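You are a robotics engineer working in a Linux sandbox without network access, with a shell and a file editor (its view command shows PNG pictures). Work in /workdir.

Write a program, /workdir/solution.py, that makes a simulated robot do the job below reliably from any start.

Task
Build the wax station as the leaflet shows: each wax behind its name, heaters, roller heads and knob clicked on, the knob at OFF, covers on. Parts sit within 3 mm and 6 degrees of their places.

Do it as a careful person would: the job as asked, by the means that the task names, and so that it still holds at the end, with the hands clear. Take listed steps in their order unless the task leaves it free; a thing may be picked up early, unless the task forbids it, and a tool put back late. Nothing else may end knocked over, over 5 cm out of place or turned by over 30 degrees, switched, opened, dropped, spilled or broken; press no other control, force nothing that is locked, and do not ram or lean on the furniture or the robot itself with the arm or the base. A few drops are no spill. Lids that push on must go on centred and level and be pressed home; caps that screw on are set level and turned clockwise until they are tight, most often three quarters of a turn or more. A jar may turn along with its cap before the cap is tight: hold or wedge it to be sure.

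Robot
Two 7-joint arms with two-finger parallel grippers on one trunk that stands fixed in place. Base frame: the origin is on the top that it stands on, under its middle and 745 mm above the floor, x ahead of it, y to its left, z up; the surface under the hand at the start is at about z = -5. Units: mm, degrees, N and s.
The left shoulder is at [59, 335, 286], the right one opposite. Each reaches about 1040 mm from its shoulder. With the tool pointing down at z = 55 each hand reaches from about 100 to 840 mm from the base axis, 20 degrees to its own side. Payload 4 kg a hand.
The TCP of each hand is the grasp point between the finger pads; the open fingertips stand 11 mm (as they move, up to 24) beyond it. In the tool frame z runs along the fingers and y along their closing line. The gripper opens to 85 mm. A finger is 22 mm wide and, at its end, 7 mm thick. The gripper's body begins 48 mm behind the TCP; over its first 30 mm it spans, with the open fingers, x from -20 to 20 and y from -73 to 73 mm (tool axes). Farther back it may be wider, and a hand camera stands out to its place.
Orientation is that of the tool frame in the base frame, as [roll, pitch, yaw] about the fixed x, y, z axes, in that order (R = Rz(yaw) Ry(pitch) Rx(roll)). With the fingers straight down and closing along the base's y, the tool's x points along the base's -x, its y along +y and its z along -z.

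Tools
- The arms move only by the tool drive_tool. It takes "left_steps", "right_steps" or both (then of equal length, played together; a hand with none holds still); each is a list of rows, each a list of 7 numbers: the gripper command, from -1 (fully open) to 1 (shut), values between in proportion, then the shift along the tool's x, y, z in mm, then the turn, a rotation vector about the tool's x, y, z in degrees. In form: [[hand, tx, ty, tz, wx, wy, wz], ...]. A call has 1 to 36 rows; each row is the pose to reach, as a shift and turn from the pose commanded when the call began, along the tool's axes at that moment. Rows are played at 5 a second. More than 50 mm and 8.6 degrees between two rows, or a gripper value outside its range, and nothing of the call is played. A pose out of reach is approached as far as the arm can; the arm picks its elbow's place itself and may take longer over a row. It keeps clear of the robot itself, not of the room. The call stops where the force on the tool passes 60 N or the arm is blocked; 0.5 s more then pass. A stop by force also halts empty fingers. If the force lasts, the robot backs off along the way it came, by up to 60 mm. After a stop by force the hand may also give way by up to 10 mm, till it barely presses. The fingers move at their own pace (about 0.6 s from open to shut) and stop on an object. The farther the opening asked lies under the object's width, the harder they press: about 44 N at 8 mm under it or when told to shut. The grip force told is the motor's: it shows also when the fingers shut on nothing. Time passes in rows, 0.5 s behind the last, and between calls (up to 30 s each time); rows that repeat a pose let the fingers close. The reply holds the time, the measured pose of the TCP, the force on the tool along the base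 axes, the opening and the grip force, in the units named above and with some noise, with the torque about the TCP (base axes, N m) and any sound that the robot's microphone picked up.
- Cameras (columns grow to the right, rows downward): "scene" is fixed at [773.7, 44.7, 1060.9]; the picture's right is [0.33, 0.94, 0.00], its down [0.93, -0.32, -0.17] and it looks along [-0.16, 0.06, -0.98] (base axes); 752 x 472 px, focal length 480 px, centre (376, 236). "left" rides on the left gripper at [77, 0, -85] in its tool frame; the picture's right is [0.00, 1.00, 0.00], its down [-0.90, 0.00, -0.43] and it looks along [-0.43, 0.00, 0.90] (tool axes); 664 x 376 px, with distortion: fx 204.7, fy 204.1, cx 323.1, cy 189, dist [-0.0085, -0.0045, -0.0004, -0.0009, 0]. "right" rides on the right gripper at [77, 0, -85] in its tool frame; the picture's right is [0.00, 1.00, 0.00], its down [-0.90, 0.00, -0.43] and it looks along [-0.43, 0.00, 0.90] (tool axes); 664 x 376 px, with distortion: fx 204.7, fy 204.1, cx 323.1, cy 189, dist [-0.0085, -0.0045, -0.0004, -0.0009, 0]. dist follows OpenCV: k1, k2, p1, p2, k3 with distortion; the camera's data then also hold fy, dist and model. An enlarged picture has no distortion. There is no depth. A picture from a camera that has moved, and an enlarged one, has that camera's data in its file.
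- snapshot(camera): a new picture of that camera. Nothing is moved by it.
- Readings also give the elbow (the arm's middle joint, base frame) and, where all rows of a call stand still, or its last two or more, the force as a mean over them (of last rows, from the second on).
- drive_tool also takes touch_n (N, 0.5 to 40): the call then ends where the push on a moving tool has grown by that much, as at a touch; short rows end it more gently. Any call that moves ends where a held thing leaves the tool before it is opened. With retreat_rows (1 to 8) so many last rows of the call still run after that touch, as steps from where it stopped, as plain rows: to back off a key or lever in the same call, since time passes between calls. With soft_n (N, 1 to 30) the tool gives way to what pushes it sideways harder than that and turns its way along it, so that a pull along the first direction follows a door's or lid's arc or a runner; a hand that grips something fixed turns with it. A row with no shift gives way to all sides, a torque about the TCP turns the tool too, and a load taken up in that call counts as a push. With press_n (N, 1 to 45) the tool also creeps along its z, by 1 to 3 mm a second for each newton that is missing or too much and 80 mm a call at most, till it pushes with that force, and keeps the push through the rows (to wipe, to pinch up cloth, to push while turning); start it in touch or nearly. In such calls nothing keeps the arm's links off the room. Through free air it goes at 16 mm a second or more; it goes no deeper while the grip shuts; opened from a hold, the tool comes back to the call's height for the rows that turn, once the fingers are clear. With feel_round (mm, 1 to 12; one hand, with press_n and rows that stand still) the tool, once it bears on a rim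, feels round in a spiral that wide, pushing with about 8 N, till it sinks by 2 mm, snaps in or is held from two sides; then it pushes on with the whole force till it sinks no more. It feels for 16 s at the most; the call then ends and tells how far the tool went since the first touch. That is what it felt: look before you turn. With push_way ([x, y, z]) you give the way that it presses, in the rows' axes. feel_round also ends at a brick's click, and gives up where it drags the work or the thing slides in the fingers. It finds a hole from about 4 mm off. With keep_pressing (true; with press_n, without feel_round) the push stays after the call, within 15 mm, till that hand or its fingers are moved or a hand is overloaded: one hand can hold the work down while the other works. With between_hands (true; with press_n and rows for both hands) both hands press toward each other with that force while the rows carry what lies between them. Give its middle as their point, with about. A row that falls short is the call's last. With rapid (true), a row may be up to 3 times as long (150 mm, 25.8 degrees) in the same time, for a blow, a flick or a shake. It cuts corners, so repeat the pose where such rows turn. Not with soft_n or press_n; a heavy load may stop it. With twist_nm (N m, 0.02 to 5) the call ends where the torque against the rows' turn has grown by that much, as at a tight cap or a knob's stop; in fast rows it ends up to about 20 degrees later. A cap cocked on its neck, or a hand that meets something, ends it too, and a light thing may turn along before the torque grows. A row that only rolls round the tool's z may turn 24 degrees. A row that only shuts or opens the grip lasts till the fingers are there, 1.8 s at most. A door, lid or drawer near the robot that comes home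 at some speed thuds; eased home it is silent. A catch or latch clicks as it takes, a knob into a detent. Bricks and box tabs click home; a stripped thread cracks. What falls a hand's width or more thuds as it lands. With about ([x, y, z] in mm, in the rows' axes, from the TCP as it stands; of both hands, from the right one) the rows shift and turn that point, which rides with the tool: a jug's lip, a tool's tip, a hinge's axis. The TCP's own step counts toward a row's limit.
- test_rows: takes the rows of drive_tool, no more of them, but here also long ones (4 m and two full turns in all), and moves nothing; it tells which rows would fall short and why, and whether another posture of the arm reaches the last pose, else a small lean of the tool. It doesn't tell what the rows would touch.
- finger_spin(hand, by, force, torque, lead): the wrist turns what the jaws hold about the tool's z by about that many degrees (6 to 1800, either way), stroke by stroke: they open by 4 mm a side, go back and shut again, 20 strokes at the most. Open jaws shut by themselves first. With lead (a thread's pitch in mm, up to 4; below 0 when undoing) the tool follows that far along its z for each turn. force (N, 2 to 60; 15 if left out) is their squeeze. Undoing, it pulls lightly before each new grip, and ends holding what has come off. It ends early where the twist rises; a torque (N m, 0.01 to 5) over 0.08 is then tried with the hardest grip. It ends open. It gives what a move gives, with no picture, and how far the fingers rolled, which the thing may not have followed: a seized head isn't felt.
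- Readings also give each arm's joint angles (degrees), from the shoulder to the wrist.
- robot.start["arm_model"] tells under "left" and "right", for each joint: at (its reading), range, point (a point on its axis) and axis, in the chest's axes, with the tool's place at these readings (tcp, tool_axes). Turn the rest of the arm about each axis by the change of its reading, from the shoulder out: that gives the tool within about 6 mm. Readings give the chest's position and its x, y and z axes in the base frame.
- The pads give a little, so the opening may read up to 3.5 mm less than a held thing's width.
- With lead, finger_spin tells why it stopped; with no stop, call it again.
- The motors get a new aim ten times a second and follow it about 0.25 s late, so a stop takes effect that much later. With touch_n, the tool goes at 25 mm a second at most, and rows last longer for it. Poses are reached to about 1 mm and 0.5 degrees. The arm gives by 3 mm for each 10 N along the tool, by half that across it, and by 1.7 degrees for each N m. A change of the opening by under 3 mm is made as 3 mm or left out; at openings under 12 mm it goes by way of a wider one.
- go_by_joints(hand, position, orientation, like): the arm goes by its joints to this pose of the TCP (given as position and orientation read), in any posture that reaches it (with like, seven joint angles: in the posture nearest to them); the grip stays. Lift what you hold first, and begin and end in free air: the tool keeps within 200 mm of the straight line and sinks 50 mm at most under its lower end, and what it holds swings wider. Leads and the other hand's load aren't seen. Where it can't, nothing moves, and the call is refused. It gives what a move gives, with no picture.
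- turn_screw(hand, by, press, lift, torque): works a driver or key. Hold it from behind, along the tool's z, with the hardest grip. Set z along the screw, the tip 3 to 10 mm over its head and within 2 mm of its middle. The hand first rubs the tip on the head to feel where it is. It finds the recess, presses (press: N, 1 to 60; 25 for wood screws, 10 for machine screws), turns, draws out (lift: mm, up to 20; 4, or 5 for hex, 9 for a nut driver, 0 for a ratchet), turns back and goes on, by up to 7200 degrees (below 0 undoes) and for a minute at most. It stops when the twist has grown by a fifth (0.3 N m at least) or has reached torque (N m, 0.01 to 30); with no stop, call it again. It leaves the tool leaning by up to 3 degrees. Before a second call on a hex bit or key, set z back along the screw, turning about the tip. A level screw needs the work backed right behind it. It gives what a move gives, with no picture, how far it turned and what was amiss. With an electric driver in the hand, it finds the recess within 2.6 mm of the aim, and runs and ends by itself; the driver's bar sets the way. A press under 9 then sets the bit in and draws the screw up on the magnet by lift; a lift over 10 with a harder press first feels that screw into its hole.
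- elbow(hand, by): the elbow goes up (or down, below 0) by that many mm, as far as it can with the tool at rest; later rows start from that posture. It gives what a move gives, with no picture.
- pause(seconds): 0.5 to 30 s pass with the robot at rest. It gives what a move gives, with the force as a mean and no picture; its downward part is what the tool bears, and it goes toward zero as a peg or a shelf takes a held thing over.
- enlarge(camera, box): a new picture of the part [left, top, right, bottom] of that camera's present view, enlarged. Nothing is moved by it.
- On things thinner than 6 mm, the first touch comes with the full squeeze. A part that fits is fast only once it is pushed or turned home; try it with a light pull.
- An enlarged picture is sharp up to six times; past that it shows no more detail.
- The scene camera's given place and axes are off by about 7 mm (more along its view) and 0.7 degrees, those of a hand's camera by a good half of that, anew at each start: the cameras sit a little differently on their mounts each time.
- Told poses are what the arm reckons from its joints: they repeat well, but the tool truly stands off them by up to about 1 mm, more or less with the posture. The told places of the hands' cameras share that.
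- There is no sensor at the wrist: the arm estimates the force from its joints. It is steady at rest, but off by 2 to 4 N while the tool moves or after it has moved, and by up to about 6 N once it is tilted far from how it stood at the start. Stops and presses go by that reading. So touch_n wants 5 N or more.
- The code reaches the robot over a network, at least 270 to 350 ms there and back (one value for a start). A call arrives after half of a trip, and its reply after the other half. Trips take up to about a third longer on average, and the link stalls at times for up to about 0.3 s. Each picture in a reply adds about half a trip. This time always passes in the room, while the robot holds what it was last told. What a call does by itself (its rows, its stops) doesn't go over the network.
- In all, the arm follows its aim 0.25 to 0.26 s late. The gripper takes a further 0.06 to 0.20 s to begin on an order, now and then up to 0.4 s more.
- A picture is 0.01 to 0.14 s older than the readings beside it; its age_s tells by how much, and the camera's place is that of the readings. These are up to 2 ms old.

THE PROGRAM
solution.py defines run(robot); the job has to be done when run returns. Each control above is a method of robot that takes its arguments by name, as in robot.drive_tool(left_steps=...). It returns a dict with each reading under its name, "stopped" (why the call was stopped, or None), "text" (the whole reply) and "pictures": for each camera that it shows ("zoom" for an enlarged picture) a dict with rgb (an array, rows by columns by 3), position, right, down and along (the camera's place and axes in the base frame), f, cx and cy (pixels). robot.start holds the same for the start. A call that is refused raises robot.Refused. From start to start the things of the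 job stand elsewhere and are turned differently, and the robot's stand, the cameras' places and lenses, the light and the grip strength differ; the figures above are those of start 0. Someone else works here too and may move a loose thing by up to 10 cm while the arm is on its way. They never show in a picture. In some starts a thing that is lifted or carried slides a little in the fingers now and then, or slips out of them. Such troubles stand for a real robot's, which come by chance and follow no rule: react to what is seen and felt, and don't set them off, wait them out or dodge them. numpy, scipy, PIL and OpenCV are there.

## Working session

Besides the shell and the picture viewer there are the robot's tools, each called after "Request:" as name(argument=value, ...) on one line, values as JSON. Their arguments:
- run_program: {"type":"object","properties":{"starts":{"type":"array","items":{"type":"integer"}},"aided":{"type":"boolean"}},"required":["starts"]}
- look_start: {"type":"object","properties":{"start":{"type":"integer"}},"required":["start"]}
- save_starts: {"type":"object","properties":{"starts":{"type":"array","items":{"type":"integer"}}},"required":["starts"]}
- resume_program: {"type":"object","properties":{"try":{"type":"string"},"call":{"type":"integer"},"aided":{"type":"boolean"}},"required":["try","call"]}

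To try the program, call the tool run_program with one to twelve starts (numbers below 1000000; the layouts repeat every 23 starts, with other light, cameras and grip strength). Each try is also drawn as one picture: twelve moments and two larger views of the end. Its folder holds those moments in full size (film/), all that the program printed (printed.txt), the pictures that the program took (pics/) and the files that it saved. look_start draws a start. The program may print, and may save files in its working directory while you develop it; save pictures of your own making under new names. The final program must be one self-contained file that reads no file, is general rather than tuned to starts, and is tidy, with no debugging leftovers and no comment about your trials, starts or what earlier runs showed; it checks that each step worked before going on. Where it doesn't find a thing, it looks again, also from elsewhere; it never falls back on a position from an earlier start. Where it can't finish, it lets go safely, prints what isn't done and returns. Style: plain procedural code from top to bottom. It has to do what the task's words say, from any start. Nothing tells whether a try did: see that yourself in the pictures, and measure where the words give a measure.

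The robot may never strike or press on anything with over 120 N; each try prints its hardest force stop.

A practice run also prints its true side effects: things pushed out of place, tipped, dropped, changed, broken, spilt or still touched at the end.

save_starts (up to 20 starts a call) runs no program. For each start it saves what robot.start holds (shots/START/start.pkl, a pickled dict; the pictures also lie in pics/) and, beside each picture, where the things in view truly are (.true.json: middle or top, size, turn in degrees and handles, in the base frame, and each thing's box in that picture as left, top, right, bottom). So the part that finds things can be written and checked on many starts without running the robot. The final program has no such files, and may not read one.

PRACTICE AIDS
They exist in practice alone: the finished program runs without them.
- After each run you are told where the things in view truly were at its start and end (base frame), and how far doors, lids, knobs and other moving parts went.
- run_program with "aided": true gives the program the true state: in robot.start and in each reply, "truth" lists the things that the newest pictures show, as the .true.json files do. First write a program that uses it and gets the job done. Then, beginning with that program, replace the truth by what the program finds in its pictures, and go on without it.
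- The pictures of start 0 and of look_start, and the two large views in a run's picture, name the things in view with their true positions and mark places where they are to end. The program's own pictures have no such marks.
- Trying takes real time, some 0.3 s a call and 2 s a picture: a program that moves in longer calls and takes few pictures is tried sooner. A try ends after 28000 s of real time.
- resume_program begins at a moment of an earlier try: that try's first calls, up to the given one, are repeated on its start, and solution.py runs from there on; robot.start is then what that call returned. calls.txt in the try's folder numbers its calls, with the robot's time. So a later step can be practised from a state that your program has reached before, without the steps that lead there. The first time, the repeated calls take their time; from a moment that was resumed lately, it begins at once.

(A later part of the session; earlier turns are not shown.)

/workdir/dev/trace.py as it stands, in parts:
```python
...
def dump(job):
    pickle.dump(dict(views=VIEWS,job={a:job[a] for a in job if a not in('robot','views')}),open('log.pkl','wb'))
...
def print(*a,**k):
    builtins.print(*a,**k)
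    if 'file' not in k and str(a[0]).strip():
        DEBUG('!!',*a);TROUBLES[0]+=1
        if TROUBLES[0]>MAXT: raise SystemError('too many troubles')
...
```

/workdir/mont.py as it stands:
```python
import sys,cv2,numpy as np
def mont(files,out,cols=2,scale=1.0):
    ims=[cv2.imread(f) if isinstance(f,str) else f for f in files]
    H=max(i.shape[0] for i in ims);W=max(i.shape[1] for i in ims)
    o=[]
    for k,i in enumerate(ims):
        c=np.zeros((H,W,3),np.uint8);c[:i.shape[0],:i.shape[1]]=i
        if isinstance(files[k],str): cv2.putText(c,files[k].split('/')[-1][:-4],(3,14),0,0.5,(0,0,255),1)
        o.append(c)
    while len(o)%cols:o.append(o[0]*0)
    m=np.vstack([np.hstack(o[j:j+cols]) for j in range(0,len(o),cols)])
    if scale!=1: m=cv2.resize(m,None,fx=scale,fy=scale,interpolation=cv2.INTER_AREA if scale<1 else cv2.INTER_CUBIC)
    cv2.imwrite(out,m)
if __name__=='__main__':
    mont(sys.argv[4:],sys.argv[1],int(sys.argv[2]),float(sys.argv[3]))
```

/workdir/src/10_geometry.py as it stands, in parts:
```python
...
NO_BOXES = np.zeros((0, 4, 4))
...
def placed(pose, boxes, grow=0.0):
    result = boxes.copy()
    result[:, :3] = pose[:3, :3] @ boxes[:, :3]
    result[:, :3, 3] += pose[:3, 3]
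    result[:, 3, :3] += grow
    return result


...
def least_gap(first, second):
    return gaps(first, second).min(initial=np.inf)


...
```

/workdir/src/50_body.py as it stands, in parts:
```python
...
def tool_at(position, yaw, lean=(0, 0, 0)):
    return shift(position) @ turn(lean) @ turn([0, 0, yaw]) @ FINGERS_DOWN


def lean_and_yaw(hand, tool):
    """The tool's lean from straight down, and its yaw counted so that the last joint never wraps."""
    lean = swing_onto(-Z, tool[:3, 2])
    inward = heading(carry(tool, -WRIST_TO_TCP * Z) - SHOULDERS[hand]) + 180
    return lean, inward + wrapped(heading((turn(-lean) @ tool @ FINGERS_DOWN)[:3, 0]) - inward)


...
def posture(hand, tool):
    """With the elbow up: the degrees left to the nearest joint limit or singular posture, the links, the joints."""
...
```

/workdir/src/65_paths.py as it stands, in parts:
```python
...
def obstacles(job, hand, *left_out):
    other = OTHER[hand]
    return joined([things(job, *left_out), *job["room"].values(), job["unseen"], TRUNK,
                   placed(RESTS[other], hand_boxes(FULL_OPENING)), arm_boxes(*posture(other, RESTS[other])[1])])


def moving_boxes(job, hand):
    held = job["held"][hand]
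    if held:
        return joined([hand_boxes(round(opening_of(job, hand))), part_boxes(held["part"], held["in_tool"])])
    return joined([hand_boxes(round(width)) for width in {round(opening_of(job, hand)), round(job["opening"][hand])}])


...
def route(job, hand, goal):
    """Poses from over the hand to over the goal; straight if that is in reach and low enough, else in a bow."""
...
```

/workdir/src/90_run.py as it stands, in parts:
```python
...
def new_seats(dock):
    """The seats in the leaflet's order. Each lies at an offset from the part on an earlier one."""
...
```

```bash
cd /workdir && cat src/85_steps.py; cat dev/trace.py dev/x_opt.py dev/m_plan.py dev/m_find.py dev/build.sh
```

```text
# ----------------------------------------------------------------------------------------------
# Picking up, setting down and fitting.
# ----------------------------------------------------------------------------------------------

ENTRIES = dict(knob=10, heater=12, wax=73, head=8, cover=55)  # how far over its seat a part begins to engage
FIRST_STOPS = dict(knob=6, heater=7, wax=6, head=9.5, cover=5)  # a part that stops higher than this has caught on a rim
PUSHES = dict(knob=(22,), heater=(24, 36), wax=(10,), head=(18, 27, 35), cover=(8,))
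CLICKING = ("knob", "heater", "head")
PRESS_OPENINGS = dict(knob=0, heater=24, head=0)


def seat_pose(seat):
    return seat["on"]["part"]["pose"] @ seat["offset"]


def held_pose(job, hand):
    return tool_of(job, hand) @ job["held"][hand]["in_tool"]


def held_boxes(job):
    return joined([part_boxes(held["part"], held_pose(job, hand)) for hand, held in job["held"].items() if held])


def glance(job, hand, point, field=0.5):
    return look(job, hand, point, field * norm(point - carry(tool_of(job, hand), CAMERA_MOUNT[:3, 3])))


def view_from_above(job, point):
    """A view from the hand that is over the point, or from one that is sent there."""
    hand = min(HANDS, key=lambda one: norm(tool_of(job, one)[:3, 3] - point))
    if norm(carry(inv(tool_of(job, hand)), point) - 70 * Z) < 45:
        return glance(job, hand, point)
    for stance in CLOSE_STANCES:
        for view in look_round(job, nearer_hand(point), point, 90, [stance]):
            return view
    raise RuntimeError("no hand gets a view of the seat")


def check_neighbours(job, view):
    """Marks as lost the loose parts that the view should show but does not."""
    for part in job["parts"]:
        if part["state"] == "loose" and part["doubted"] < 2:
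            shape, blockers = SHAPES[part["kind"]], screens(job, part)
            _, _, _, scale, length = outline_in(view, shape, part["pose"], blockers)
            if length.sum() > 1.5 * sum(SIZES[part["kind"]]) and scale.min() > 0.7:
                pose, share = fit([view], shape, part["pose"], (2, 2, 0.3, 0.3, 0.3, 1), 3, blockers, axes=job["table"])
                if share < 0.4 or norm(middle_of(part, pose) - middle_of(part)) > 6:
                    DEBUG("neighbour", part["name"], share, middle_of(part, pose) - middle_of(part))
                    part.update(state="lost", doubted=part["doubted"] + 1)


def check_part(job, views, part):
    """Measures a loose part from close by; it is lost if it is no longer about there."""
    blockers, shape = screens(job, part), SHAPES[part["kind"]]
    standing = tilt_of(part["pose"]) < 1.5
    spread = (4, 4, 0.7, 0.01, 0.01, 4) if standing else (4, 4, 1, 1.5, 1.5, 3)
    pose, share = fit(views, shape, part["pose"], spread, 3, blockers, axes=job["table"])
    if standing and part["kind"] == "knob":
        pose, share = upright(job, views, part, pose, blockers)
    share = min(share, fit(views[-1:], shape, pose, (0.3,) * 6, 0.7, blockers)[1])
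    DEBUG("check", part["name"], step_between(part["pose"], pose), share)
    if share < 0.5:
        part["state"] = "lost"
        raise RuntimeError(f"the {part['name']} is not where it was")
    part["pose"] = pose


def check_hold(job, hand, view):
    """Measures how the part sits in the fingers: as gripped, slid down, or askew. Tells whether it was seen."""
    held, tool = job["held"][hand], tool_of(job, hand)
    shape, spin = SHAPES[held["part"]["kind"]], 3 if held["part"]["kind"] == "knob" else 0.4
    down = np.cross(tool[:3, 1], np.cross(tool[:3, 1], Z))
    readings = []
    for doubt, moves, pitches, (aside, along, tipped) in (
            (0.0, np.zeros((1, 3)), [0], (0.7, 0.5, 0.7)),
            (0.05, np.outer(range(2, 26), down), [0], (0.7, 2, 0.7)),
            (0.14, (grid((18, 0, 14), (1.5, 1, 2)) + 6 * Z) @ tool[:3, :3].T, range(-40, 41, 2), (4, 4, 4))):
        guesses = []
        for pitch in pitches:
            pivoted = tool @ shift(8 * Z) @ turn(pitch * Y) @ shift(-8 * Z) @ held["in_tool"]
            scores = edge_scores([view], shape, pivoted, moves, 1.0)
            guesses.append((scores.max(), shift(moves[scores.argmax()]) @ pivoted))
        for guess in ranked(guesses)[:3]:
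            pose, share = fit([view], shape, guess, (aside, 0.6, along, 0.3, tipped, spin), 2, axes=tool, slack=0.05)
            readings.append((share - doubt, pose))
    merit, pose = max(readings, key=lambda reading: reading[0])
    DEBUG("hold", held["part"]["name"], step_between(tool @ held["in_tool"], pose), np.array([r[0] * 10 for r in readings]))
    if merit > 0.36:
        held["in_tool"] = inv(tool) @ pose
    return merit > 0.36


def move_dock(job, pose):
    change = pose @ inv(job["dock"]["pose"])
    for part in job["parts"]:
        if part["state"] == "set":
            part["pose"] = change @ part["pose"]


def check_dock(job, views):
    """Measures the dock again, and seeks it if it was moved."""
    dock, shape = job["dock"], SHAPES["dock"]
    blockers = joined([held_boxes(job), screens(job, dock)])
    pose, share = fit(views, shape, dock["pose"], (2, 2, 1, 0.02, 0.02, 0.5), 3, blockers, slack=0.05)
    DEBUG("dock", step_between(dock["pose"], pose), share)
    if share < 0.6:
        views = [*views, look(job, "scene", dock["pose"][:3, 3], 260)]
        pose = search(views, shape, dock["pose"], (120, 120, 0), 40, 5, held_boxes(job))[0]
        pose, share = fit(views, shape, pose, (5, 5, 1, 0.02, 0.02, 2), 4, placed(pose @ inv(dock["pose"]), blockers))
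        if share < 0.5:
            raise RuntimeError("the dock is not where it was")
    move_dock(job, pose)


def check_seat(job, view, seat):
    """Measures the dock and the part that offers the seat."""
    check_dock(job, [view])
    under = seat["on"]["part"]
    if under is not job["dock"]:
        blockers = joined([held_boxes(job), screens(job, under)])
        pose, share = fit([view], SHAPES[under["kind"]], under["pose"], (0.7, 0.7, 0.3, 0.1, 0.1, 0.7), 1.5, blockers, slack=0.05)
        DEBUG("seat", under["name"], step_between(under["pose"], pose), share)
        if share > 0.6:
            under["pose"] = pose


def pick_up(job, plan):
    hand, part, grasp = plan["hand"], plan["part"], plan["grasp"]
    job["opening"][hand] = plan["openings"][0]
    travel(job, hand, part["pose"] @ grasp["pose"] @ shift(0, 0, -HOVER))
    planned, already_lost = part["pose"], len(lost_parts(job))
    views = [glance(job, hand, middle_of(part), 0.8)]
    check_part(job, views, part)
    check_neighbours(job, views[0])
    if len(lost_parts(job)) > already_lost or norm(middle_of(part) - middle_of(part, planned)) > 5:
        raise RuntimeError("something was moved")
    glide(job, hand, part["pose"] @ grasp["pose"] @ shift(0, 0, -grasp["bite"] - 12))
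    views.append(glance(job, hand, middle_of(part)))
    check_part(job, views, part)
    tool = part["pose"] @ grasp["pose"]
    if feel_along(job, hand, [tool @ shift(0, 0, -grasp["bite"] - 6), tool]) and not is_at(job, hand, tool, 3.5):
        part["state"] = "lost"
        raise RuntimeError(f"the fingers met something at the {part['name']}")
    set_opening(job, hand, grasp["span"] - 18)
    if not -6 < opening_of(job, hand) - grasp["span"] < 3:
        set_opening(job, hand, plan["openings"][0])
        part["state"] = "lost"
        raise RuntimeError(f"the fingers missed the {part['name']}")
    seen = inv(tool_of(job, hand)) @ part["pose"]
    job["held"][hand] = dict(part=part, grasp=grasp, in_tool=shift((seen @ grasp["pose"])[:3, 3] * (1, 0, 1)) @ inv(grasp["pose"]))
    part["state"] = "held"
    if feel_along(job, hand, [shift(0, 0, 12) @ job["aim"][hand]], 10):
        let_go(job, hand, plan["openings"][0], "lost")
        raise RuntimeError(f"the {part['name']} does not come up")
    if not check_hold(job, hand, glance(job, hand, middle_of(part, held_pose(job, hand)))):
        feel_along(job, hand, [shift(0, 0, -12) @ job["aim"][hand]])
        let_go(job, hand, plan["openings"][0], "lost")
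        raise RuntimeError(f"the {part['name']} does not sit squarely in the fingers")


def ease_off(job, hand):
    """Takes back the push that a press or a touch has left."""
    for _ in range(3):
        if norm(force_on(job, hand)) > 9:
            glide(job, hand, shift(force_on(job, hand) * GIVE_PER_NEWTON * 0.9) @ job["aim"][hand], 0.3)


def let_go(job, hand, opening, state):
    held = job["held"][hand]
    ease_off(job, hand)
    held["part"].update(state=state, pose=held_pose(job, hand))
    job["held"][hand] = None
    set_opening(job, hand, opening)


def withdraw(job, hand, distance=HOVER):
    glide(job, hand, job["aim"][hand] @ shift(0, 0, -distance))


def tool_for(job, hand, pose, height):
    """The tool pose that holds the part so high over that pose."""
    return shift(job["table"][:3, 2] * height) @ pose @ inv(job["held"][hand]["in_tool"])


def set_down(job, plan):
    hand, part, goal = plan["hand"], plan["part"], plan["goal"]
    travel(job, hand, tool_for(job, hand, goal, 25))
    check_hold(job, hand, glance(job, hand, middle_of(part, goal) + 25 * Z))
    if not feel_along(job, hand, [tool_for(job, hand, goal, height) for height in (14, -9)], 6):
        raise RuntimeError(f"the {part['name']} met no ground")
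    let_go(job, hand, plan["openings"][1], "loose")
    part["pose"] = goal
    withdraw(job, hand)
    check_part(job, [glance(job, hand, middle_of(part))], part)


def height_over(job, hand, goal):
    return (inv(goal) @ held_pose(job, hand))[2, 3]


def press(job, hand, force, rows=4, **options):
    down = (-job["table"][:3, 2] @ job["aim"][hand][:3, :3]).round(4).tolist()
    drive(job, hand, [job["aim"][hand]] * rows, press_n=force, push_way=down, **options)


def line_up(job, hand, seat, twist):
    """Brings the held part to just over its seat, measuring both in the same pictures."""
    part = job["held"][hand]["part"]
    entry = ENTRIES[part["kind"]]
    for attempt in range(4):
        mouth = carry(seat_pose(seat), entry * Z)
        view = glance(job, hand, (mouth + middle_of(part, held_pose(job, hand))) / 2, 0.6)
        if not check_hold(job, hand, view):
            raise RuntimeError(f"the {part['name']} has shifted in the fingers")
        check_seat(job, view, seat)
        if norm(carry(seat_pose(seat), entry * Z) - mouth) > 6:
            travel(job, hand, tool_for(job, hand, seat_pose(seat) @ twist, entry + 30))
        tool = tool_for(job, hand, seat_pose(seat) @ twist, entry + 7)
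        if attempt and is_at(job, hand, tool, 3):
            break
        glide(job, hand, tool, 0.3)


def lower_in(job, hand, seat, twist):
    """Lowers the held part onto its seat, feeling round if it catches. Tells whether it got there."""
    kind, goal = job["held"][hand]["part"]["kind"], seat_pose(seat) @ twist
    feel_along(job, hand, [tool_for(job, hand, goal, height) for height in (ENTRIES[kind] + 4, -8)])
    DEBUG("touch", step_between(goal, held_pose(job, hand)))
    if height_over(job, hand, goal) > FIRST_STOPS[kind]:
        press(job, hand, 12, 2, feel_round=3)
        DEBUG("felt", step_between(goal, held_pose(job, hand)))
    return height_over(job, hand, goal) < FIRST_STOPS[kind]


def press_home(job, part, clicks):
    """Pushes on the part's top with the fingertips till it clicks."""
    opening, top = PRESS_OPENINGS[part["kind"]], SIZES[part["kind"]][2]

    def cost(hand, tool):
        room = least_gap(placed(tool, hand_boxes(opening)[2:]), obstacles(job, hand, part))
        way = step_between(job["aim"][hand], tool)
        return reach_cost(hand, tool, 30, 5) + 20 * max(0, 6 - room) + 0.1 * norm(way)

    stances = [(hand, part["pose"] @ tool_at((0, 0, top + fingertip(opening)), yaw))
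               for hand in HANDS for yaw in range(0, 360, 30 if part["kind"] == "knob" else 180)]
    hand, tool = min(stances, key=lambda stance: cost(*stance))
    job["opening"][hand] = opening
    travel(job, hand, tool @ shift(0, 0, -18))
    feel_along(job, hand, [tool @ shift(0, 0, 5)])
    DEBUG("top touch", step_between(tool, tool_of(job, hand)))
    for force in (30, 45):
        if job["clicks"] == clicks:
            press(job, hand, force, 5)
            DEBUG("top press", force, step_between(tool, tool_of(job, hand)), job["clicks"] - clicks)
    if job["clicks"] == clicks:
        glide(job, hand, job["aim"][hand] @ shift(0, 0, 3.5), 0.05, touch_n=10)
    ease_off(job, hand)
    withdraw(job, hand, 45)


def seen_on(job, views, seat, part):
    """The part's pose on or just over the seat, if the views show it there."""
    shape, blockers = SHAPES[part["kind"]], screens(job, part)
    rise = 4 if part["kind"] in CLICKING else 0
    guess = search(views, shape, seat_pose(seat) @ shift(rise * Z), (3, 3, rise), 4, 0.7, blockers)[0]
    pose, share = fit(views, shape, guess, (1, 1, 0.3 + rise, 0.2, 0.2, 2), 1, blockers, slack=0.05 * len(views))
    votes, voters = colour_votes(views, paint_of(part), carry(pose, TOP_POINTS[part["kind"]]), 1)
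    DEBUG("sits", part["name"], step_between(seat_pose(seat), pose), share, votes.sum() / max(voters.sum(), 1))
    return pose if share > 0.48 and votes.sum() > 0.5 * voters.sum() else None


def fit_on(job, plan, seat):
    hand, part, kind = plan["hand"], plan["part"], plan["part"]["kind"]
    twist = turn([0, 0, 180 * (plan["goal"][:3, 0] @ seat_pose(seat)[:3, 0] < 0)])
    travel(job, hand, tool_for(job, hand, seat_pose(seat) @ twist, ENTRIES[kind] + 30))
    clicks = job["clicks"]
    for _ in range(3):
        line_up(job, hand, seat, twist)
        if lower_in(job, hand, seat, twist) or job["clicks"] > clicks:
            break
        glide(job, hand, tool_for(job, hand, seat_pose(seat) @ twist, ENTRIES[kind] + 20), 0.3)
    else:
        raise RuntimeError(f"the {part['name']} does not go onto its seat")
    for force in PUSHES[kind]:
        if job["clicks"] == clicks:
            press(job, hand, force)
            DEBUG("pressed", force, height_over(job, hand, seat_pose(seat)), job["clicks"] - clicks)
    let_go(job, hand, plan["openings"][1], "set")
    part["pose"] = seat_pose(seat)
    seat.update(part=part, clicks=clicks)
    withdraw(job, hand, plan["grasp"]["bite"] + 30)


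def secure(job, seat):
    """Presses the part on this seat home if it has not clicked yet, and checks how it sits."""
    part, kind = seat["part"], seat["part"]["kind"]
    if kind in CLICKING and job["clicks"] == seat["clicks"]:
        press_home(job, part, seat["clicks"])
    if job["clicks"] == seat["clicks"]:
        view = view_from_above(job, carry(part["pose"], SIZES[kind][2] * 0.8 * Z))
        check_seat(job, view, seat)
        pose = seen_on(job, [view], seat, part)
        if pose is None:
            part["state"], seat["part"] = "lost", None
            raise RuntimeError(f"the {part['name']} is not on its seat")
        miss = step_between(seat_pose(seat), pose)
        if kind in CLICKING or norm(miss[:3]) > 2.2 or norm(miss[3:]) > 4.5:
            part["state"], part["pose"], seat["part"] = "loose", pose, None
            raise RuntimeError(f"the {part['name']} is not home")
    seat["done"] = True

# ---- development only ----
import pickle, time, os, traceback
np.set_printoptions(precision=2,suppress=True,linewidth=170)
VIEWS=[];TAG=['']
_look=look
def look(job,camera,point,radius):
    v=_look(job,camera,point,radius);v['n']=len(VIEWS);v['tag']=TAG[0];v['call']=NCALL[0]
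    k={a:v[a] for a in('told','pose','f','centre','blockers','camera','tool','n','tag','call')}
    k['png']=cv2.imencode('.png',v['rgb'])[1];k['width']={h:opening_of(job,h) for h in HANDS}
    k['state']=pickle.dumps({a:job[a] for a in job if a not in('robot','reading','views','cameras')})
    VIEWS.append(k);return v
_call=call;NCALL=[0];CALLS=open('mycalls.txt','w')
def call(job,control,**kw):
    r=_call(job,control,**kw);NCALL[0]+=1
    h=kw.get('hand') or ('left' if 'left_steps' in kw else 'right' if 'right_steps' in kw else None)
    if h and h+'_position' in r:
        ex={k:v for k,v in r.items() if not k.startswith(('left_','right_','chest','text','truth','pictures','time_s','stopped ')) and 'joints allow' not in k and v is not None}
        print(NCALL[0],r['time_s'],control,h,len(kw.get(h+'_steps',[])),{k:v for k,v in kw.items() if 'steps' not in k and k!='hand'},r[h+'_position'],r[h+'_orientation'],'F',r[h+'_wrist_force'],'w',r[h+'_width'],'j',np.round(r[h+'_joint angles']).astype(int).tolist(),ex or '',file=CALLS,flush=True)
    else: print(NCALL[0],control,kw if control!='test_rows' else '','view',len(VIEWS),file=CALLS,flush=True)
    return r
def dump(job):
    pickle.dump(dict(views=VIEWS,job={a:job[a] for a in job if a not in('robot','views')}),open('log.pkl','wb'))
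DBG=open('debug.txt','w');T0=time.time();JOB=[None]
def DEBUG(*a):
    t=JOB[0]['reading']['time_s'] if JOB[0] else 0
    print(f'c{NCALL[0]} v{len(VIEWS)-1} t{t:.0f} r{time.time()-T0:.0f}',*[round(float(x),2) if isinstance(x,(float,np.floating)) else '['+' '.join('%.1f'%y for y in x.ravel())+']' if isinstance(x,np.ndarray) else x for x in a],file=DBG,flush=True)
_new_job=new_job
def new_job(robot):
    JOB[0]=_new_job(robot);return JOB[0]
import builtins
TROUBLES=[0];MAXT=99
def print(*a,**k):
    builtins.print(*a,**k)
    if 'file' not in k and str(a[0]).strip():
        DEBUG('!!',*a);TROUBLES[0]+=1
        if TROUBLES[0]>MAXT: raise SystemError('too many troubles')
_work_on=work_on
def work_on(job,seats):
    pickle.dump({a:job[a] for a in job if a!='robot'},open(f'state{NCALL[0]}.pkl','wb'));return _work_on(job,seats)
RESUME=None
def resumed(robot):
    job=JOB[0]=pickle.load(open('/workdir/runs/%s/state%d.pkl'%RESUME,'rb'));job['robot']=robot;NCALL[0]=RESUME[1]
    for a,b in zip(sum(job['steps'],[]),sum(new_seats(job['dock']),[])): 
        a['offset']=b['offset']
        if a['part']: a['part']['pose']=seat_pose(a)
    for seats in job['steps']: fill(job,seats)
    recover(job)
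    for hand in HANDS: rest(job,hand)
_run=run
def run(robot):
    try: (resumed if RESUME else _run)(robot)
    except Exception: traceback.print_exc(file=DBG);DBG.flush();builtins.print('CRASH')
    finally: dump(JOB[0])
OVERSHOOT=8;SEATED=10;MAXT=4;RESUME=('013_start2',319)
_sr=sits_right
def sits_right(job,views,seat,part):
    r=_sr(job,views,seat,part)
    goal=seat_pose(seat);g=search(views,SHAPES[part['kind']],goal,(2,2,14),0,.7,screens(job,part))[0]
    p,q=fit(views,SHAPES[part['kind']],g,(2,2,2,1,1,4),1.5,screens(job,part),slack=.05)
    DEBUG('wide',step_between(goal,p),q)
    return True
_li=lower_in;SCANNED=set()
def lower_in(job,hand,seat,twist):
    kind=job['held'][hand]['part']['kind'];goal=seat_pose(seat)@twist
    if kind not in SCANNED:
        SCANNED.add(kind);top=dict(head=12,cover=56)[kind];st=dict(head=.6,cover=1.)[kind]
        for d in [(0,0)]+[(0,st*k) for k in(-3,-2,-1,0,1,2,3)]+[(st*k,0) for k in(-3,-2,-1,1,2,3)]:
            g=goal@shift(*d,0)
            glide(job,hand,tool_for(job,hand,g,top+2),.3)
            feel_along(job,hand,[tool_for(job,hand,g,h) for h in(top,-8)],6)
            DEBUG('scan',np.array(d),step_between(goal,tool_of(job,hand)@job['held'][hand]['in_tool']),force_on(job,hand))
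        glide(job,hand,tool_for(job,hand,goal,top+4),.3)
        line_up(job,hand,seat,twist)
    return _li(job,hand,seat,twist)
PUSHES.update(head=(8,12,16,20,24,28,32,36),cover=(6,12,20))
# offline: plan the whole job from a state (run dir with state pickles, or survey log)
exec(open('/workdir/dev/util.py').read())
def DEBUG(*a):
    if str(a[0]).startswith('PLAN'): print(' ',*[round(float(x),1) if isinstance(x,(float,np.floating)) else x.round().astype(int).tolist() if isinstance(x,np.ndarray) else x for x in a],'%.1fs'%(time.time()-T0[0]))
T0=[0]
def hop(job,hand,goal):
    poses=route(job,hand,goal);job['aim'][hand]=goal
def pick_up(job,plan):
    h=plan['hand'];job['aim'][OTHER[h]]=RESTS[OTHER[h]];job['opening'][h]=job['reading'][h+'_width']=plan['openings'][0]
    t=plan['start']@plan['grasp']['pose'];hop(job,h,t@shift(0,0,-HOVER));job['aim'][h]=shift(0,0,12)@t
    job['held'][h]=dict(part=plan['part'],in_tool=inv(plan['grasp']['pose']));plan['part']['state']='held';job['reading'][h+'_width']=plan['grasp']['span']
def put(job,plan,up,back):
    h=plan['hand'];hop(job,h,tool_for(job,h,plan['goal'],up));job['aim'][h]=tool_for(job,h,plan['goal'],0)@shift(0,0,-back)
    job['held'][h]=None;plan['part'].update(state='loose',pose=plan['goal'])
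def set_down(job,plan): put(job,plan,25,HOVER)
def fit_on(job,plan,seat):
    put(job,plan,ENTRIES[plan['part']['kind']]+30,plan['grasp']['bite']+30);plan['part']['state']='set';seat.update(part=plan['part'],done=True)
for run in sys.argv[1:]:
    f=sorted(glob.glob(f'/workdir/runs/{run}*/state*.pkl')+glob.glob(f'/workdir/dev/states/{run}.pkl'),key=lambda f:(len(f),f))[0]
    job=pickle.load(open(f,'rb'));print(f);job['aim']=dict(RESTS)
    for seats in job['steps']:
        for _ in range(14):
            undone=[s for s in seats if not s['done'] and s['on']['part'] is not None]
            if not undone: break
            T0[0]=time.time()
            try: work_on(job,undone)
            except RuntimeError as e:
                print('  !!!!',e);job['held']=dict.fromkeys(HANDS);break
exec(open('dev/util.py').read())
VERB=len(sys.argv)==2
def DEBUG(n,u,m,t,a,b):
    if VERB: print('   ',n,u,m.round(),round(t),np.round(a,2),np.round(b,2),round(time.time()-t0,1))
    SH.append((n,round(b,2)))
ims=[]
for r in sys.argv[1:]:
    L=loadrun('0*_start'+r if r.isdigit() else r);job=L['job'];job['room']={};SH=[]
    V=[mkview(k,job['correction']) for k in L['views'] if k['tag']!='true']
    ov=make_view(job['overview'],job['correction']['scene'])
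    t0=time.time();map_room(job,[ov]+V);t1=time.time()-t0
    names=[w+' wax' for w in WAXES]+['heater']*4+['cover']*4+['head']*4+['knob']
    job['parts']+=[dict(name=n,kind=n.split()[-1],state='lost',pose=job['table']) for n in names]
    find_parts(job,V,carry(job['table'],grid((520,300,0),(4,4,1))+(100,100,0)),False)
    print(r,'room',round(t1,1),'all',round(time.time()-t0,1),'lost',[p['name'] for p in lost_parts(job)],' '.join(f'{n[:4]}{s:.2f}' for n,s in SH if s>.35))
    i=int(r.split('start')[-1])%23
    for t in json.load(open(f'shots/{i}/pics/000_scene.true.json'))['things']:
        c=[middle_of(p)-t['centre'] for p in job['parts'] if p['state']=='loose' and p['name'] in t['name']]
        e=min(c,key=norm) if c else np.full(3,99)
        if norm(e)>2.5: print('  off',t['name'],t['centre'],e)
    ims.append(draw(ov,[(SHAPES[p['kind']],p['pose']) for p in job['parts'] if p['state']!='lost']));drawboxes(ims[-1],ov,joined([job['room'][n] for n in('tray','leaflet','mat','cloth')]),(0,0,255))
mont(ims,'pics/a.png',2 if len(ims)<5 else 3,1 if len(ims)<5 else .85)
#!/bin/bash
cd /workdir; cat src/*.py "$@" > solution.py; python3 -m py_compile solution.py
```

```bash
cd /workdir && echo "MAXT=8" > dev/x_opt.py && mkdir -p dev/states && python3 - <<'E'
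import re
s=open('dev/m_find.py').read()
s=s.replace("['head']*4","['roller head']*4").replace("pose=job['table']) for n","pose=np.eye(4),doubted=0) for n")
s=s.replace("    i=int(r.split","    job['unseen']=NO_BOXES;job['steps']=new_seats(job['dock']);job.pop('overview',0);job['dock'].update(name='dock',kind='dock',state='set');pickle.dump(job,open(f'dev/states/s{r}.pkl','wb'))\n    i=int(r.split")
open('dev/m_find.py','w').write(s)
E
ls runs; (time python3 dev/m_find.py 6 17 19 22) 2>&1 | tail -20; python3 dev/m_plan.py s6 s17 s19 s22 2>&1 | tail -100
```

```text
003_start19
004_start19
005_start19
006_start19
007_start19
008_start19
008_start6
009_start17
009_start19
009_start22
009_start6
010_start2
011_start2
012_start2
013_start2
014_start2
6 room 3.9 all 18.2 lost [] hone0.82 rose0.79 aloe0.75 azur0.79 heat0.89 heat0.90 heat0.94 cove0.83 cove0.83 cove0.77 cove0.77 roll0.75 roll0.76 roll0.73 roll0.78 knob0.76 heat0.81
17 room 3.9 all 19.4 lost [] rose0.84 azur0.79 heat0.85 heat0.94 heat0.94 cove0.73 cove0.82 cove0.75 cove0.82 roll0.76 roll0.69 roll0.64 roll0.72 knob0.73 hone0.84 aloe0.73 heat0.92
  off honey wax cartridge [273.0, 302.0, 18.0] [ 1.82 -1.83 -1.24]
  off roller cover [584.0, 275.0, 31.0] [ 1.14 -2.04 -1.1 ]
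  off rose wax cartridge [484.0, 472.0, 48.0] [ 1.63 -1.6  -1.14]
  off roller cover [519.0, 273.0, 31.0] [ 1.45 -1.94 -0.8 ]
19 room 4.2 all 15.3 lost [] hone0.81 rose0.85 aloe0.72 azur0.77 heat0.90 heat0.86 heat0.85 cove0.82 cove0.74 cove0.81 cove0.83 roll0.75 roll0.70 roll0.70 roll0.70 knob0.78 heat0.90
22 room 4.0 all 15.9 lost [] hone0.85 aloe0.81 heat0.92 heat0.89 heat0.44 cove0.86 cove0.81 cove0.85 cove0.90 roll0.75 roll0.76 roll0.74 roll0.72 knob0.79 rose0.81 azur0.87 heat0.90 heat0.97

real	1m9.911s
user	1m9.431s
sys	0m0.712s
/workdir/dev/states/s6.pkl
  PLAN fit knob off left 26.3 [50, 50] 14 [0, 0, 0] 0.4s
  PLAN fit heater azure right 17.1 [58, 58] 30 [0, 0, 0] 0.4s
  PLAN fit heater aloe right 18.8 [58, 58] 30 [0, 0, 0] 0.2s
  PLAN fit heater rose right 28.2 [58, 58] 30 [0, 8, 0] 0.1s
  PLAN move heater right 235.6 [73.0, 84] 24 [-110, 110, 30] [-50, 100, -1, 69, 69, 69] 0.4s
  PLAN move heater right 123.6 [84, 84] 30 [-47, 47, 81] [-207, 100, -20, 0, 0, 30] 0.5s
  PLAN fit heater honey right 16.8 [58, 58] 30 [0, 0, 0] 0.1s
  PLAN fit rose wax rose right 10.6 [44, 44] 28 [0, 0, 180] 1.5s
  PLAN fit honey wax honey right 13.9 [44, 44] 28 [0, 0, 0] 1.0s
  PLAN fit aloe wax aloe right 14.0 [44, 44] 28 [0, 0, 0] 0.7s
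  PLAN fit azure wax azure left 17.8 [44, 44] 28 [0, 0, 0] 0.3s
  PLAN fit roller head azure right 33.5 [43, 43] 18 [0, 0, 0] 0.3s
  PLAN fit roller head aloe right 59.6 [43, 43] 16 [0, 15, 0] 0.2s
  PLAN fit roller head rose right 62.1 [43, 43] 16 [0, 15, 0] 0.1s
  PLAN fit roller head honey right 98.6 [43, 43] 14 [0, 30, 0] 0.0s
  PLAN fit cover honey right 25.2 [52, 52] 28 [0, 0, 0] 0.7s
  PLAN fit cover rose right 25.5 [52, 52] 28 [0, 0, 180] 0.5s
  PLAN fit cover aloe right 27.1 [52, 52] 28 [0, 0, 0] 0.4s
  PLAN fit cover azure left 23.7 [52, 52] 28 [0, 0, 0] 0.2s
/workdir/dev/states/s17.pkl
  PLAN fit knob off left 25.2 [50, 50] 14 [0, 0, 0] 0.2s
  PLAN fit heater azure right 12.3 [58, 58] 30 [0, 0, 0] 0.5s
  PLAN fit heater aloe right 12.7 [58, 58] 30 [0, 0, 0] 0.4s
  PLAN fit heater rose right 17.9 [58, 58] 30 [0, 8, 0] 0.2s
  PLAN move heater left 64.8 [84, 84] 30 [-80, 80, 62] [-189, 25, -1, 69, -69, -69] 0.7s
  PLAN move heater right 112.5 [84, 84] 30 [-47, -47, -81] [-232, 25, -20, 0, 0, -60] 0.4s
  PLAN fit heater honey right 12.8 [58, 58] 30 [0, 0, 180] 0.2s
  PLAN fit rose wax rose left 13.7 [44, 44] 28 [0, 0, 180] 0.6s
  PLAN fit azure wax azure right 17.9 [44, 44] 28 [0, 0, 0] 0.4s
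  PLAN move honey wax right 68.8 [70, 70] 19 [-58, 58, 76] [324, 100, -8, 69, -69, -69] 0.6s
  PLAN move honey wax left 126.0 [70, 70] 19 [-35, 35, 85] [268, 50, -20, 0, 0, 90] 1.1s
  PLAN fit honey wax honey left 11.5 [44, 44] 28 [0, 0, 0] 0.3s
  PLAN move aloe wax right 79.1 [70, 70] 19 [-80, -80, -62] [261, 100, -8, 69, 69, 69] 0.5s
  !!!! the right hand finds no free way
  PLAN fit roller head azure right 27.4 [43, 43] 18 [0, 0, 180] 0.4s
  PLAN fit roller head rose right 28.1 [43, 43] 18 [0, 0, 0] 0.3s
  PLAN fit roller head honey right 29.7 [43, 43] 18 [0, 0, 0] 0.2s
  PLAN fit cover honey left 22.2 [52, 52] 28 [0, 0, 0] 0.5s
  PLAN fit cover rose left 24.1 [52, 52] 28 [0, 0, 0] 0.4s
  PLAN fit cover aloe left 16.3 [52, 52] 28 [0, 0, 180] 0.2s
  PLAN fit cover azure left 22.0 [52, 52] 28 [0, 0, 0] 0.1s
/workdir/dev/states/s19.pkl
  PLAN fit knob off right 27.1 [50, 50] 14 [0, 0, 180] 0.2s
  PLAN fit heater azure right 11.9 [58, 58] 30 [0, 0, 0] 0.5s
  PLAN fit heater aloe right 20.2 [58, 58] 30 [0, 0, 0] 0.3s
  PLAN fit heater rose right 21.0 [58, 58] 30 [0, 0, 0] 0.2s
  PLAN move heater right 126.9 [84, 84] 18 [-47, -47, -81] [-232, 50, -20, 0, 0, -60] 0.4s
  PLAN fit heater honey right 13.6 [58, 58] 30 [0, 0, 180] 0.1s
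  PLAN fit azure wax azure left 11.6 [44, 44] 28 [0, 0, 0] 1.2s
  PLAN fit rose wax rose left 12.8 [44, 44] 28 [0, 0, 0] 0.8s
  PLAN fit aloe wax aloe right 17.7 [44, 44] 28 [0, 0, 0] 0.6s
  PLAN fit honey wax honey right 28.4 [44, 44] 28 [-13, 0, 180] 0.3s
  PLAN fit roller head azure right 27.1 [43, 43] 18 [0, 0, 0] 0.4s
  PLAN fit roller head aloe right 28.6 [43, 43] 18 [0, 0, 180] 0.4s
  PLAN fit roller head rose right 26.9 [43, 43] 18 [0, 0, 180] 0.2s
  PLAN fit roller head honey right 29.0 [43, 43] 18 [0, 0, 0] 0.1s
  PLAN fit cover honey left 31.2 [52, 52] 28 [-13, 0, 180] 0.6s
  PLAN fit cover rose left 25.6 [52, 52] 28 [0, 0, 0] 0.4s
  PLAN fit cover aloe left 24.0 [52, 52] 28 [0, 0, 0] 0.3s
  PLAN fit cover azure left 25.6 [52, 52] 28 [0, 0, 0] 0.1s
/workdir/dev/states/s22.pkl
  PLAN fit knob off left 24.6 [50, 50] 14 [0, 0, 0] 0.2s
  PLAN fit heater azure right 12.0 [58, 58] 30 [0, 0, 0] 0.4s
  PLAN fit heater aloe right 19.1 [58, 58] 30 [0, 0, 0] 0.2s
  PLAN move heater left 143.8 [84, 84] 30 [-47, -47, -81] [-82, 100, -20, 0, 0, -90] 0.5s
  PLAN fit heater rose right 13.1 [58, 58] 30 [0, 0, 0] 0.3s
  PLAN move heater right 120.8 [84, 84] 30 [-47, -47, -81] [-232, 50, -20, 0, 0, -60] 0.4s
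  PLAN fit heater honey right 12.0 [58, 58] 30 [0, 0, 180] 0.2s
  PLAN fit honey wax honey left 10.8 [44, 44] 28 [0, 0, 0] 0.6s
  PLAN fit aloe wax aloe left 27.6 [44, 44] 28 [0, 0, 0] 0.4s
  PLAN move rose wax left 98.3 [44, 44] 28 [90, 0, 156] [368, 50, -20, 0, 0, 30] 0.8s
  PLAN fit rose wax rose left 11.4 [44, 44] 28 [0, 0, 0] 0.4s
  PLAN move azure wax right 125.6 [70, 70] 28 [-47, -47, -81] [-132, 100, -20, 0, 0, -60] 0.8s
  PLAN fit azure wax azure right 14.7 [44, 44] 28 [0, 0, 180] 0.3s
  PLAN fit roller head azure right 27.1 [43, 43] 18 [0, 0, 180] 0.4s
  PLAN fit roller head aloe right 27.7 [43, 43] 18 [0, 0, 0] 0.4s
  PLAN fit roller head rose right 29.0 [43, 43] 18 [0, 0, 180] 0.2s
  PLAN fit roller head honey right 29.5 [43, 43] 18 [0, 0, 0] 0.1s
  PLAN fit cover honey left 21.9 [52, 52] 28 [0, 0, 0] 0.5s
  PLAN fit cover rose left 23.8 [52, 52] 28 [0, 0, 0] 0.4s
  PLAN fit cover aloe left 30.2 [52, 52] 28 [0, 0, 0] 0.3s
  PLAN fit cover azure left 23.9 [52, 52] 28 [0, 0, 0] 0.1s
```

```bash
cd /workdir && cat > /tmp/t.py <<'E'
import sys
src=open('/workdir/dev/m_plan.py').read().replace("    poses=route(job,hand,goal);job","""    try: poses=route(job,hand,goal)
    except RuntimeError:
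        for p in (job['aim'][hand],goal): print(p[:3,3],lean_and_yaw(hand,p),posture(hand,p)[::2])
        start=job['aim'][hand]
        ends = np.array([np.r_[pose[:3, 3], np.hstack(lean_and_yaw(hand, pose))] for pose in (start, goal)])
        for t in np.linspace(0,1,12):
            mix=ends[0]+t*(ends[1]-ends[0]);p=tool_at(mix[:3],mix[6],mix[3:6]);print(mix,posture(hand,p)[::2],least_gap(placed(p,moving_boxes(job,hand)),obstacles(job,hand)))
        raise
    job""")
exec(src)
E
python3 /tmp/t.py s17 2>&1 | grep -v PLAN
```

```text
/workdir/dev/states/s17.pkl
[176.54 340.56  28.72] (array([ 4.02, 13.97, -0.  ]), np.float64(161.15639794660996)) (np.float64(31.997857079995732), array([ 73.59,  66.94,   0.  ,  46.  , -15.71,  67.92, -86.38]))
[379.1  338.06  48.46] (array([14.74,  0.09, -0.  ]), np.float64(91.16587299907152)) (np.float64(23.801957836003226), array([  61.53,   64.47,    0.  ,   47.89,   -8.61,   54.96, -146.2 ]))
[176.54 340.56  28.72   4.02  13.97   0.   161.16] (np.float64(31.997857079995725), array([ 73.59,  66.94,   0.  ,  46.  , -15.71,  67.92, -86.38])) 12.608554376551538
[194.95 340.33  30.51   5.    12.7    0.   154.79] (np.float64(32.64931593796482), array([ 72.5 ,  66.41,   0.  ,  46.65, -14.86,  66.69, -91.83])) 15.094237844539153
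[213.37 340.11  32.31   5.97  11.44   0.   148.43] (np.float64(33.2022468817217), array([ 71.41,  65.94,   0.  ,  47.2 , -14.04,  65.47, -97.28])) 16.360406106210693
[231.78 339.88  34.1    6.95  10.18   0.   142.07] (np.float64(33.65892549092871), array([  70.31,   65.54,    0.  ,   47.66,  -13.26,   64.26, -102.73])) 17.787037117612872
[250.2  339.65  35.9    7.92   8.92   0.   135.71] (np.float64(34.0208704668303), array([  69.22,   65.19,    0.  ,   48.02,  -12.52,   63.06, -108.19])) 19.36676778805285
[268.61 339.42  37.69   8.9    7.66   0.   129.34] (np.float64(34.28891330058288), array([  68.12,   64.9 ,    0.  ,   48.29,  -11.82,   61.86, -113.64])) 18.944467115496536
[287.03 339.2   39.49   9.87   6.39   0.   122.98] (np.float64(34.4632449286673), array([  67.02,   64.68,    0.  ,   48.46,  -11.16,   60.68, -119.09])) 19.508475774016308
[305.44 338.97  41.28  10.84   5.13   0.   116.62] (np.float64(34.543442898028914), array([  65.92,   64.51,    0.  ,   48.54,  -10.56,   59.5 , -124.53])) 19.539999639700557
[323.86 338.74  43.08  11.82   3.87   0.   110.25] (np.float64(34.52848097892562), array([  64.82,   64.41,    0.  ,   48.53,   -9.99,   58.34, -129.96])) 19.08758905187262
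[342.27 338.51  44.87  12.79   2.61   0.   103.89] (np.float64(34.41672184648981), array([  63.72,   64.36,    0.  ,   48.42,   -9.48,   57.2 , -135.39])) 20.887478269916066
[360.69 338.29  46.67  13.77   1.35   0.    97.53] (np.float64(29.201806053443363), array([  62.63,   64.38,    0.  ,   48.21,   -9.02,   56.07, -140.8 ])) 22.948741011475533
[379.1  338.06  48.46  14.74   0.09   0.    91.17] (np.float64(23.801957836003226), array([  61.53,   64.47,    0.  ,   47.89,   -8.61,   54.96, -146.2 ])) 25.299999999999983
  !!!! the right hand finds no free way
```

```bash
cd /workdir && cat dev/sub.py dev/util.py dev/v.py; sed -n 1,60p runs/014_start2/debug.txt | cut -c1-200 | grep -v scan
```

```text
def sub(p,a,b):
    import glob
    p=glob.glob(f'/workdir/src/{p}*')[0] if not p.startswith(('src','dev')) else p
    s=open(p).read();assert s.count(a)==1,(p,a,s.count(a));open(p,'w').write(s.replace(a,b))
def between(p,a,b,new):
    import glob
    p=glob.glob(f'/workdir/src/{p}*')[0] if not p.startswith(('src','dev')) else p
    s=open(p).read();i=s.index(a);j=s.index(b,i) if b else len(s);open(p,'w').write(s[:i]+new+s[j:])
import os
os.environ['OPENBLAS_NUM_THREADS']='1'
import pickle,glob,sys,json,time,os
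import numpy as np
np.set_printoptions(precision=2,suppress=True,linewidth=170)
sys.path.insert(0,'/workdir')
from mont import mont
for _f in sorted(glob.glob('/workdir/src/*.py')): exec(compile(open(_f).read(),_f,'exec'))
CAM0=shift(77,0,-85)@turn([0,-25.5,0])@turn([0,0,90])
def oldviews(run):
    L=pickle.load(open(glob.glob(f'/workdir/runs/{run}*/log.pkl')[0],'rb'));out=[]
    for n,kw,r in L:
        if n=='enlarge':
            v=make_view(r['pictures']['zoom']);h=kw['camera']
            v.update(hand=h,tool=r['tool'].get(h),tools=r['tool'],width=r['width'].get(h),widths=r['width'],truth=r.get('truth'));out.append(v)
    return out
def draw(v,items,blockers=None,up=1):
    im=cv2.resize(v['rgb'][...,::-1],None,fx=up,fy=up,interpolation=cv2.INTER_CUBIC).copy()
    for sh,T in items:
        o=outline_in(v,sh,T,NO_BOXES if blockers is None else blockers)
        for p in o[1]:
            q=((p+.5)*up-.5).round().astype(int); im[q[1],q[0]]=(255,255,0)
            if up>1: cv2.circle(im,tuple(map(int,q)),1,(255,255,0),-1)
    return im
def drawboxes(im,v,boxes,col=(0,255,255)):
    for b in boxes:
        C=np.array(list(itertools.product((-1,1),repeat=3)))
        P=(C*b[3,:3])@b[:3,:3].T+b[:3,3];uv,d=project(v,P)
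        for i in range(8):
            for j in range(i):
                if np.abs(C[i]-C[j]).sum()==2 and d[i]>5 and d[j]>5: cv2.line(im,tuple(map(int,uv[i])),tuple(map(int,uv[j])),col,1,cv2.LINE_AA)
    return im
def shapefit(build,par,free,obs,reaches,spread=(3,3,3,2,2,2),blk=None,quiet=False):
    """obs: list of [views, pose]; refines par[free] and poses"""
    from scipy.spatial import cKDTree
    for reach in reaches:
        sh=build(par);shs=[build({**par,k:par[k]+.02}) for k in free]
        Hs=np.eye(len(free))*1;gs=np.zeros(len(free));qs=[]
        for n,o in enumerate(obs):
            B=NO_BOXES if blk is None else blk[n]
            if len(o)<3:o.append(o[1])
            o[1],q=fit(o[0],sh,o[2],spread,reach,B,slack=.01 if len(o[0])==1 else .3,start=o[1]);qs.append(q)
            nv=len(o[0]);N=len(free)+6+3*nv
            H=np.diag(np.r_[np.zeros(len(free)),1/np.square(spread),np.full(3*nv,1/.3**2)]);g=np.zeros(N)
            Rw=np.kron(np.eye(2),o[2][:3,:3]);a=len(free)
            H[a:a+6,a:a+6]=Rw.T@H[a:a+6,a:a+6]@Rw;g[a:a+6]=-H[a:a+6,a:a+6]@step_between(o[2],o[1])
            for k,v in enumerate(o[0]):
                m=match_edges(v,sh,o[1],reach,B)
                if m is None: continue
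                miss=edge_misses(v,m,o[1]);flat=(m['goal']-v['centre'])/v['f']
                push=np.c_[m['normals'],-(m['normals']*flat).sum(1)]@v['pose'][:3,:3].T;po=push@o[1][:3,:3]
                J=np.zeros((len(miss),N))
                for i,s in enumerate(shs):
                    P,D=edge_samples(s,.5)[:2]
                    if 'tree' not in s: s['tree']=cKDTree(P)
                    j=s['tree'].query(m['own'])[1];e=P[j]-m['own'];e-=D[j]*(e*D[j]).sum(1)[:,None];e[norm(e,axis=1)>.1]=0
                    J[:,i]=(e*po).sum(1)/.02
                J[:,a:a+3]=po;J[:,a+3:a+6]=np.radians(np.cross(m['own'],po));J[:,a+6+3*k:a+9+3*k]=push
                w=m['sure']*m['length']/10/(.01+(.4/m['scale'])**2)/(1+(miss/(.6*np.maximum(reach,2/m['scale'])))**2)**2
                H+=J.T@(J*w[:,None]);g+=J.T@(miss*w)
            K=H[:a,a:]@inv(H[a:,a:]);Hs+=H[:a,:a]-K@H[a:,:a];gs+=g[:a]-K@g[a:]
        d=np.linalg.solve(Hs,gs);sd=np.sqrt(np.diag(inv(Hs)))
        for k,x in zip(free,d):par[k]+=x
    print('q',np.round(qs,2));print({k:(round(float(par[k]),2),round(float(s),2)) for k,s in zip(free,sd)})
    return par
def loadrun(run):
    L=pickle.load(open(sorted(glob.glob(f'/workdir/runs/{run}/log.pkl'))[-1],'rb'));return L
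def mkview(k,correction=None):
    t=k['told'];v=make_view(dict(rgb=cv2.imdecode(k['png'],1),position=t[:3,3],right=t[:3,0],down=t[:3,1],along=t[:3,2],f=k['f'],cx=k['centre'][0]+.5,cy=k['centre'][1]+.5),blockers=k['blockers'])
    v.update({a:k[a] for a in k if a not in('png',)})
    if correction: v['pose']=t@correction[k['camera']]
    return v
def drawmatch(v,sh,T,blk=NO_BOXES,size=420,rad=38):
    c,d=project(v,carry(T,sh['edges'][0].min(0)/2+sh['edges'][0].max(0)/2));s=size/2/(rad*v['f']/d)
    M=np.array([[s,0,size/2-s*c[0]],[0,s,size/2-s*c[1]]]);im=cv2.warpAffine(v['rgb'][...,::-1],M,(size,size),flags=cv2.INTER_CUBIC)
    m=match_edges(v,sh,T,.5,blk)
    if m is None: return im
    ok=(abs(edge_misses(v,m,T))<np.maximum(.4,1/m['scale']))*np.minimum(2*m['sure'],1)
    for p,o in zip(project(v,carry(T,m['own']))[0],ok): cv2.circle(im,tuple(map(int,(M@[*p,1]).round())),1,(0,int(255*o),int(255*(1-o))),-1)
    return im
# usage: v.py run view...   draws the state's parts over the views (state of the next view = after the fit)
exec(open('/workdir/dev/util.py').read())
L=loadrun(sys.argv[1]+'*');ims=[]
for a in sys.argv[2:]:
    n=int(a.rstrip('r'));k=L['views'][n];v=mkview(k)
    J=pickle.loads(k['state'])
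    items=[]
    if not a.endswith('r'):
        items=[(SHAPES[p['kind']],p['pose']) for p in J['parts'] if p['state'] in('loose','set')]
        h=k['camera']
        if h!='scene' and J['held'][h]: items.append((SHAPES[J['held'][h]['part']['kind']],k['tool']@J['held'][h]['in_tool']))
    im=draw(v,items);cv2.putText(im,str(n),(5,25),0,.8,(0,0,255),2);ims.append(im)
H=max(i.shape[0] for i in ims);W=max(i.shape[1] for i in ims);c=2 if len(ims)>1 else 1
out=np.zeros((H*((len(ims)+c-1)//c),W*c,3),np.uint8)
for i,im in enumerate(ims): out[i//c*H:i//c*H+im.shape[0],i%c*W:i%c*W+im.shape[1]]=im
if os.path.exists('pics/a.png'): os.remove('pics/a.png')
cv2.imwrite('pics/a.png',out);print(out.shape)
c319 v-1 t627 r720 PLAN fit roller head azure right 27.25 [43, 43] 18 [0.0 0.0 0.0]
c325 v0 t644 r738 check roller head [-0.6 -0.5 0.2 -0.0 -0.0 0.1] 0.63
c327 v1 t646 r740 check roller head [-0.1 0.1 0.2 -0.0 -0.0 0.0] 0.73
c332 v2 t657 r762 hold roller head [-0.2 -0.2 0.0 -0.0 -0.1 -0.0] 0.54 [-0.4 -0.2 0.4 -0.0 -0.2 -0.1] 0.54
c332 v2 t657 r762 dock [-0.4 -0.8 0.3 -0.0 -0.0 0.1] 0.94
c332 v2 t657 r762 seat azure wax [-0.2 0.4 -0.0 -0.0 -0.0 -0.1] 0.7
c334 v3 t659 r770 hold roller head [-0.2 0.1 0.0 -0.0 -0.0 -0.0] 0.52 [-0.5 0.2 0.6 -0.0 -0.1 -0.0] 0.53
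c334 v3 t659 r770 dock [-0.3 0.0 -0.3 -0.0 -0.0 0.0] 0.94
c334 v3 t659 r770 seat azure wax [0.2 0.0 0.0 0.0 0.0 -0.0] 0.67
c364 v4 t703 r913 hold roller head [0.1 -0.1 0.0 -0.0 0.1 -0.0] 0.49 [0.1 -0.2 -0.2 -0.0 0.7 -0.0] 0.52
c364 v4 t703 r913 dock [0.2 -0.0 0.1 -0.0 -0.0 -0.0] 0.94
c364 v4 t703 r913 seat azure wax [-0.1 -0.1 -0.0 0.0 -0.0 0.0] 0.67
c366 v5 t705 r920 hold roller head [0.2 -0.1 0.1 -0.0 0.0 -0.0] 0.52 [0.1 -0.2 0.1 -0.0 0.3 -0.0] 0.53
c366 v5 t705 r920 dock [0.0 -0.1 0.1 -0.0 -0.0 -0.0] 0.93
c366 v5 t705 r920 seat azure wax [0.0 -0.0 -0.0 0.0 -0.0 0.0] 0.67
c367 v5 t708 r927 touch 7.43
c368 v5 t709 r934 pressed 8 7.13 0
c369 v5 t711 r940 pressed 12 6.83 0
c370 v5 t712 r946 pressed 16 6.13 0
c371 v5 t714 r953 pressed 20 5.53 0
c372 v5 t716 r959 pressed 24 4.73 0
c373 v5 t718 r965 pressed 28 4.23 0
c374 v5 t719 r974 pressed 32 -0.37 1
c379 v6 t726 r993 sits roller head [0.5 -1.0 1.0 0.1 -0.1 -1.9] 0.53
c379 v6 t726 r994 wide [0.2 -1.6 1.9 0.0 0.2 0.5] 0.68
c379 v6 t726 r994 PLAN fit roller head aloe right 28.46 [43, 43] 18 [0.0 0.0 180.0]
c383 v7 t736 r1004 check roller head [-0.2 -0.6 -0.0 -0.0 -0.0 0.1] 0.78
c385 v8 t738 r1006 check roller head [0.3 0.2 -0.0 -0.0 0.0 0.1] 0.8
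c390 v9 t749 r1030 hold roller head [0.4 0.5 -0.1 -0.0 -0.0 0.0] 0.61 [0.7 0.5 0.1 -0.0 -0.9 -0.0] 0.61
c390 v9 t749 r1030 dock [0.5 0.5 0.1 0.0 -0.0 -0.0] 0.95
c390 v9 t749 r1030 seat aloe wax [-0.1 -0.6 -0.0 0.0 -0.0 -0.2] 0.58
c392 v10 t751 r1038 hold roller head [0.0 -0.3 0.1 0.0 0.1 0.0] 0.68 [0.1 -0.3 0.3 0.0 0.2 0.0] 0.68
c392 v10 t751 r1038 dock [-0.1 -0.1 0.3 0.0 -0.0 -0.0] 0.9
c392 v10 t751 r1038 seat aloe wax [-0.2 -0.5 0.0 0.0 -0.0 -0.2] 0.63
c393 v10 t754 r1046 touch 5.72
c394 v10 t756 r1052 pressed 8 5.72 0
c395 v10 t757 r1058 pressed 12 5.72 0
c396 v10 t759 r1064 pressed 16 5.12 0
c397 v10 t760 r1070 pressed 20 4.13 0
c398 v10 t762 r1075 pressed 24 0.52 1
c403 v11 t768 r1089 sits roller head [-0.1 -0.2 -0.5 0.1 0.1 -0.0] 0.72
c403 v11 t768 r1089 wide [-0.2 -0.2 -0.6 0.1 0.1 0.0] 0.72
c403 v11 t768 r1089 PLAN fit roller head rose right 28.6 [43, 43] 18 [0.0 0.0 0.0]
c407 v12 t778 r1101 check roller head [0.3 -0.6 -0.0 -0.0 0.0 -0.0] 0.71
c409 v13 t780 r1104 check roller head [0.0 -0.0 -0.0 -0.0 0.0 -0.0] 0.02
c409 v13 t780 r1104 !! Trying again, as the roller head is not where it was.
```

```bash
cd /workdir && python3 dev/v.py 013 1r 2r
```

```text
(377, 1328, 3)
```

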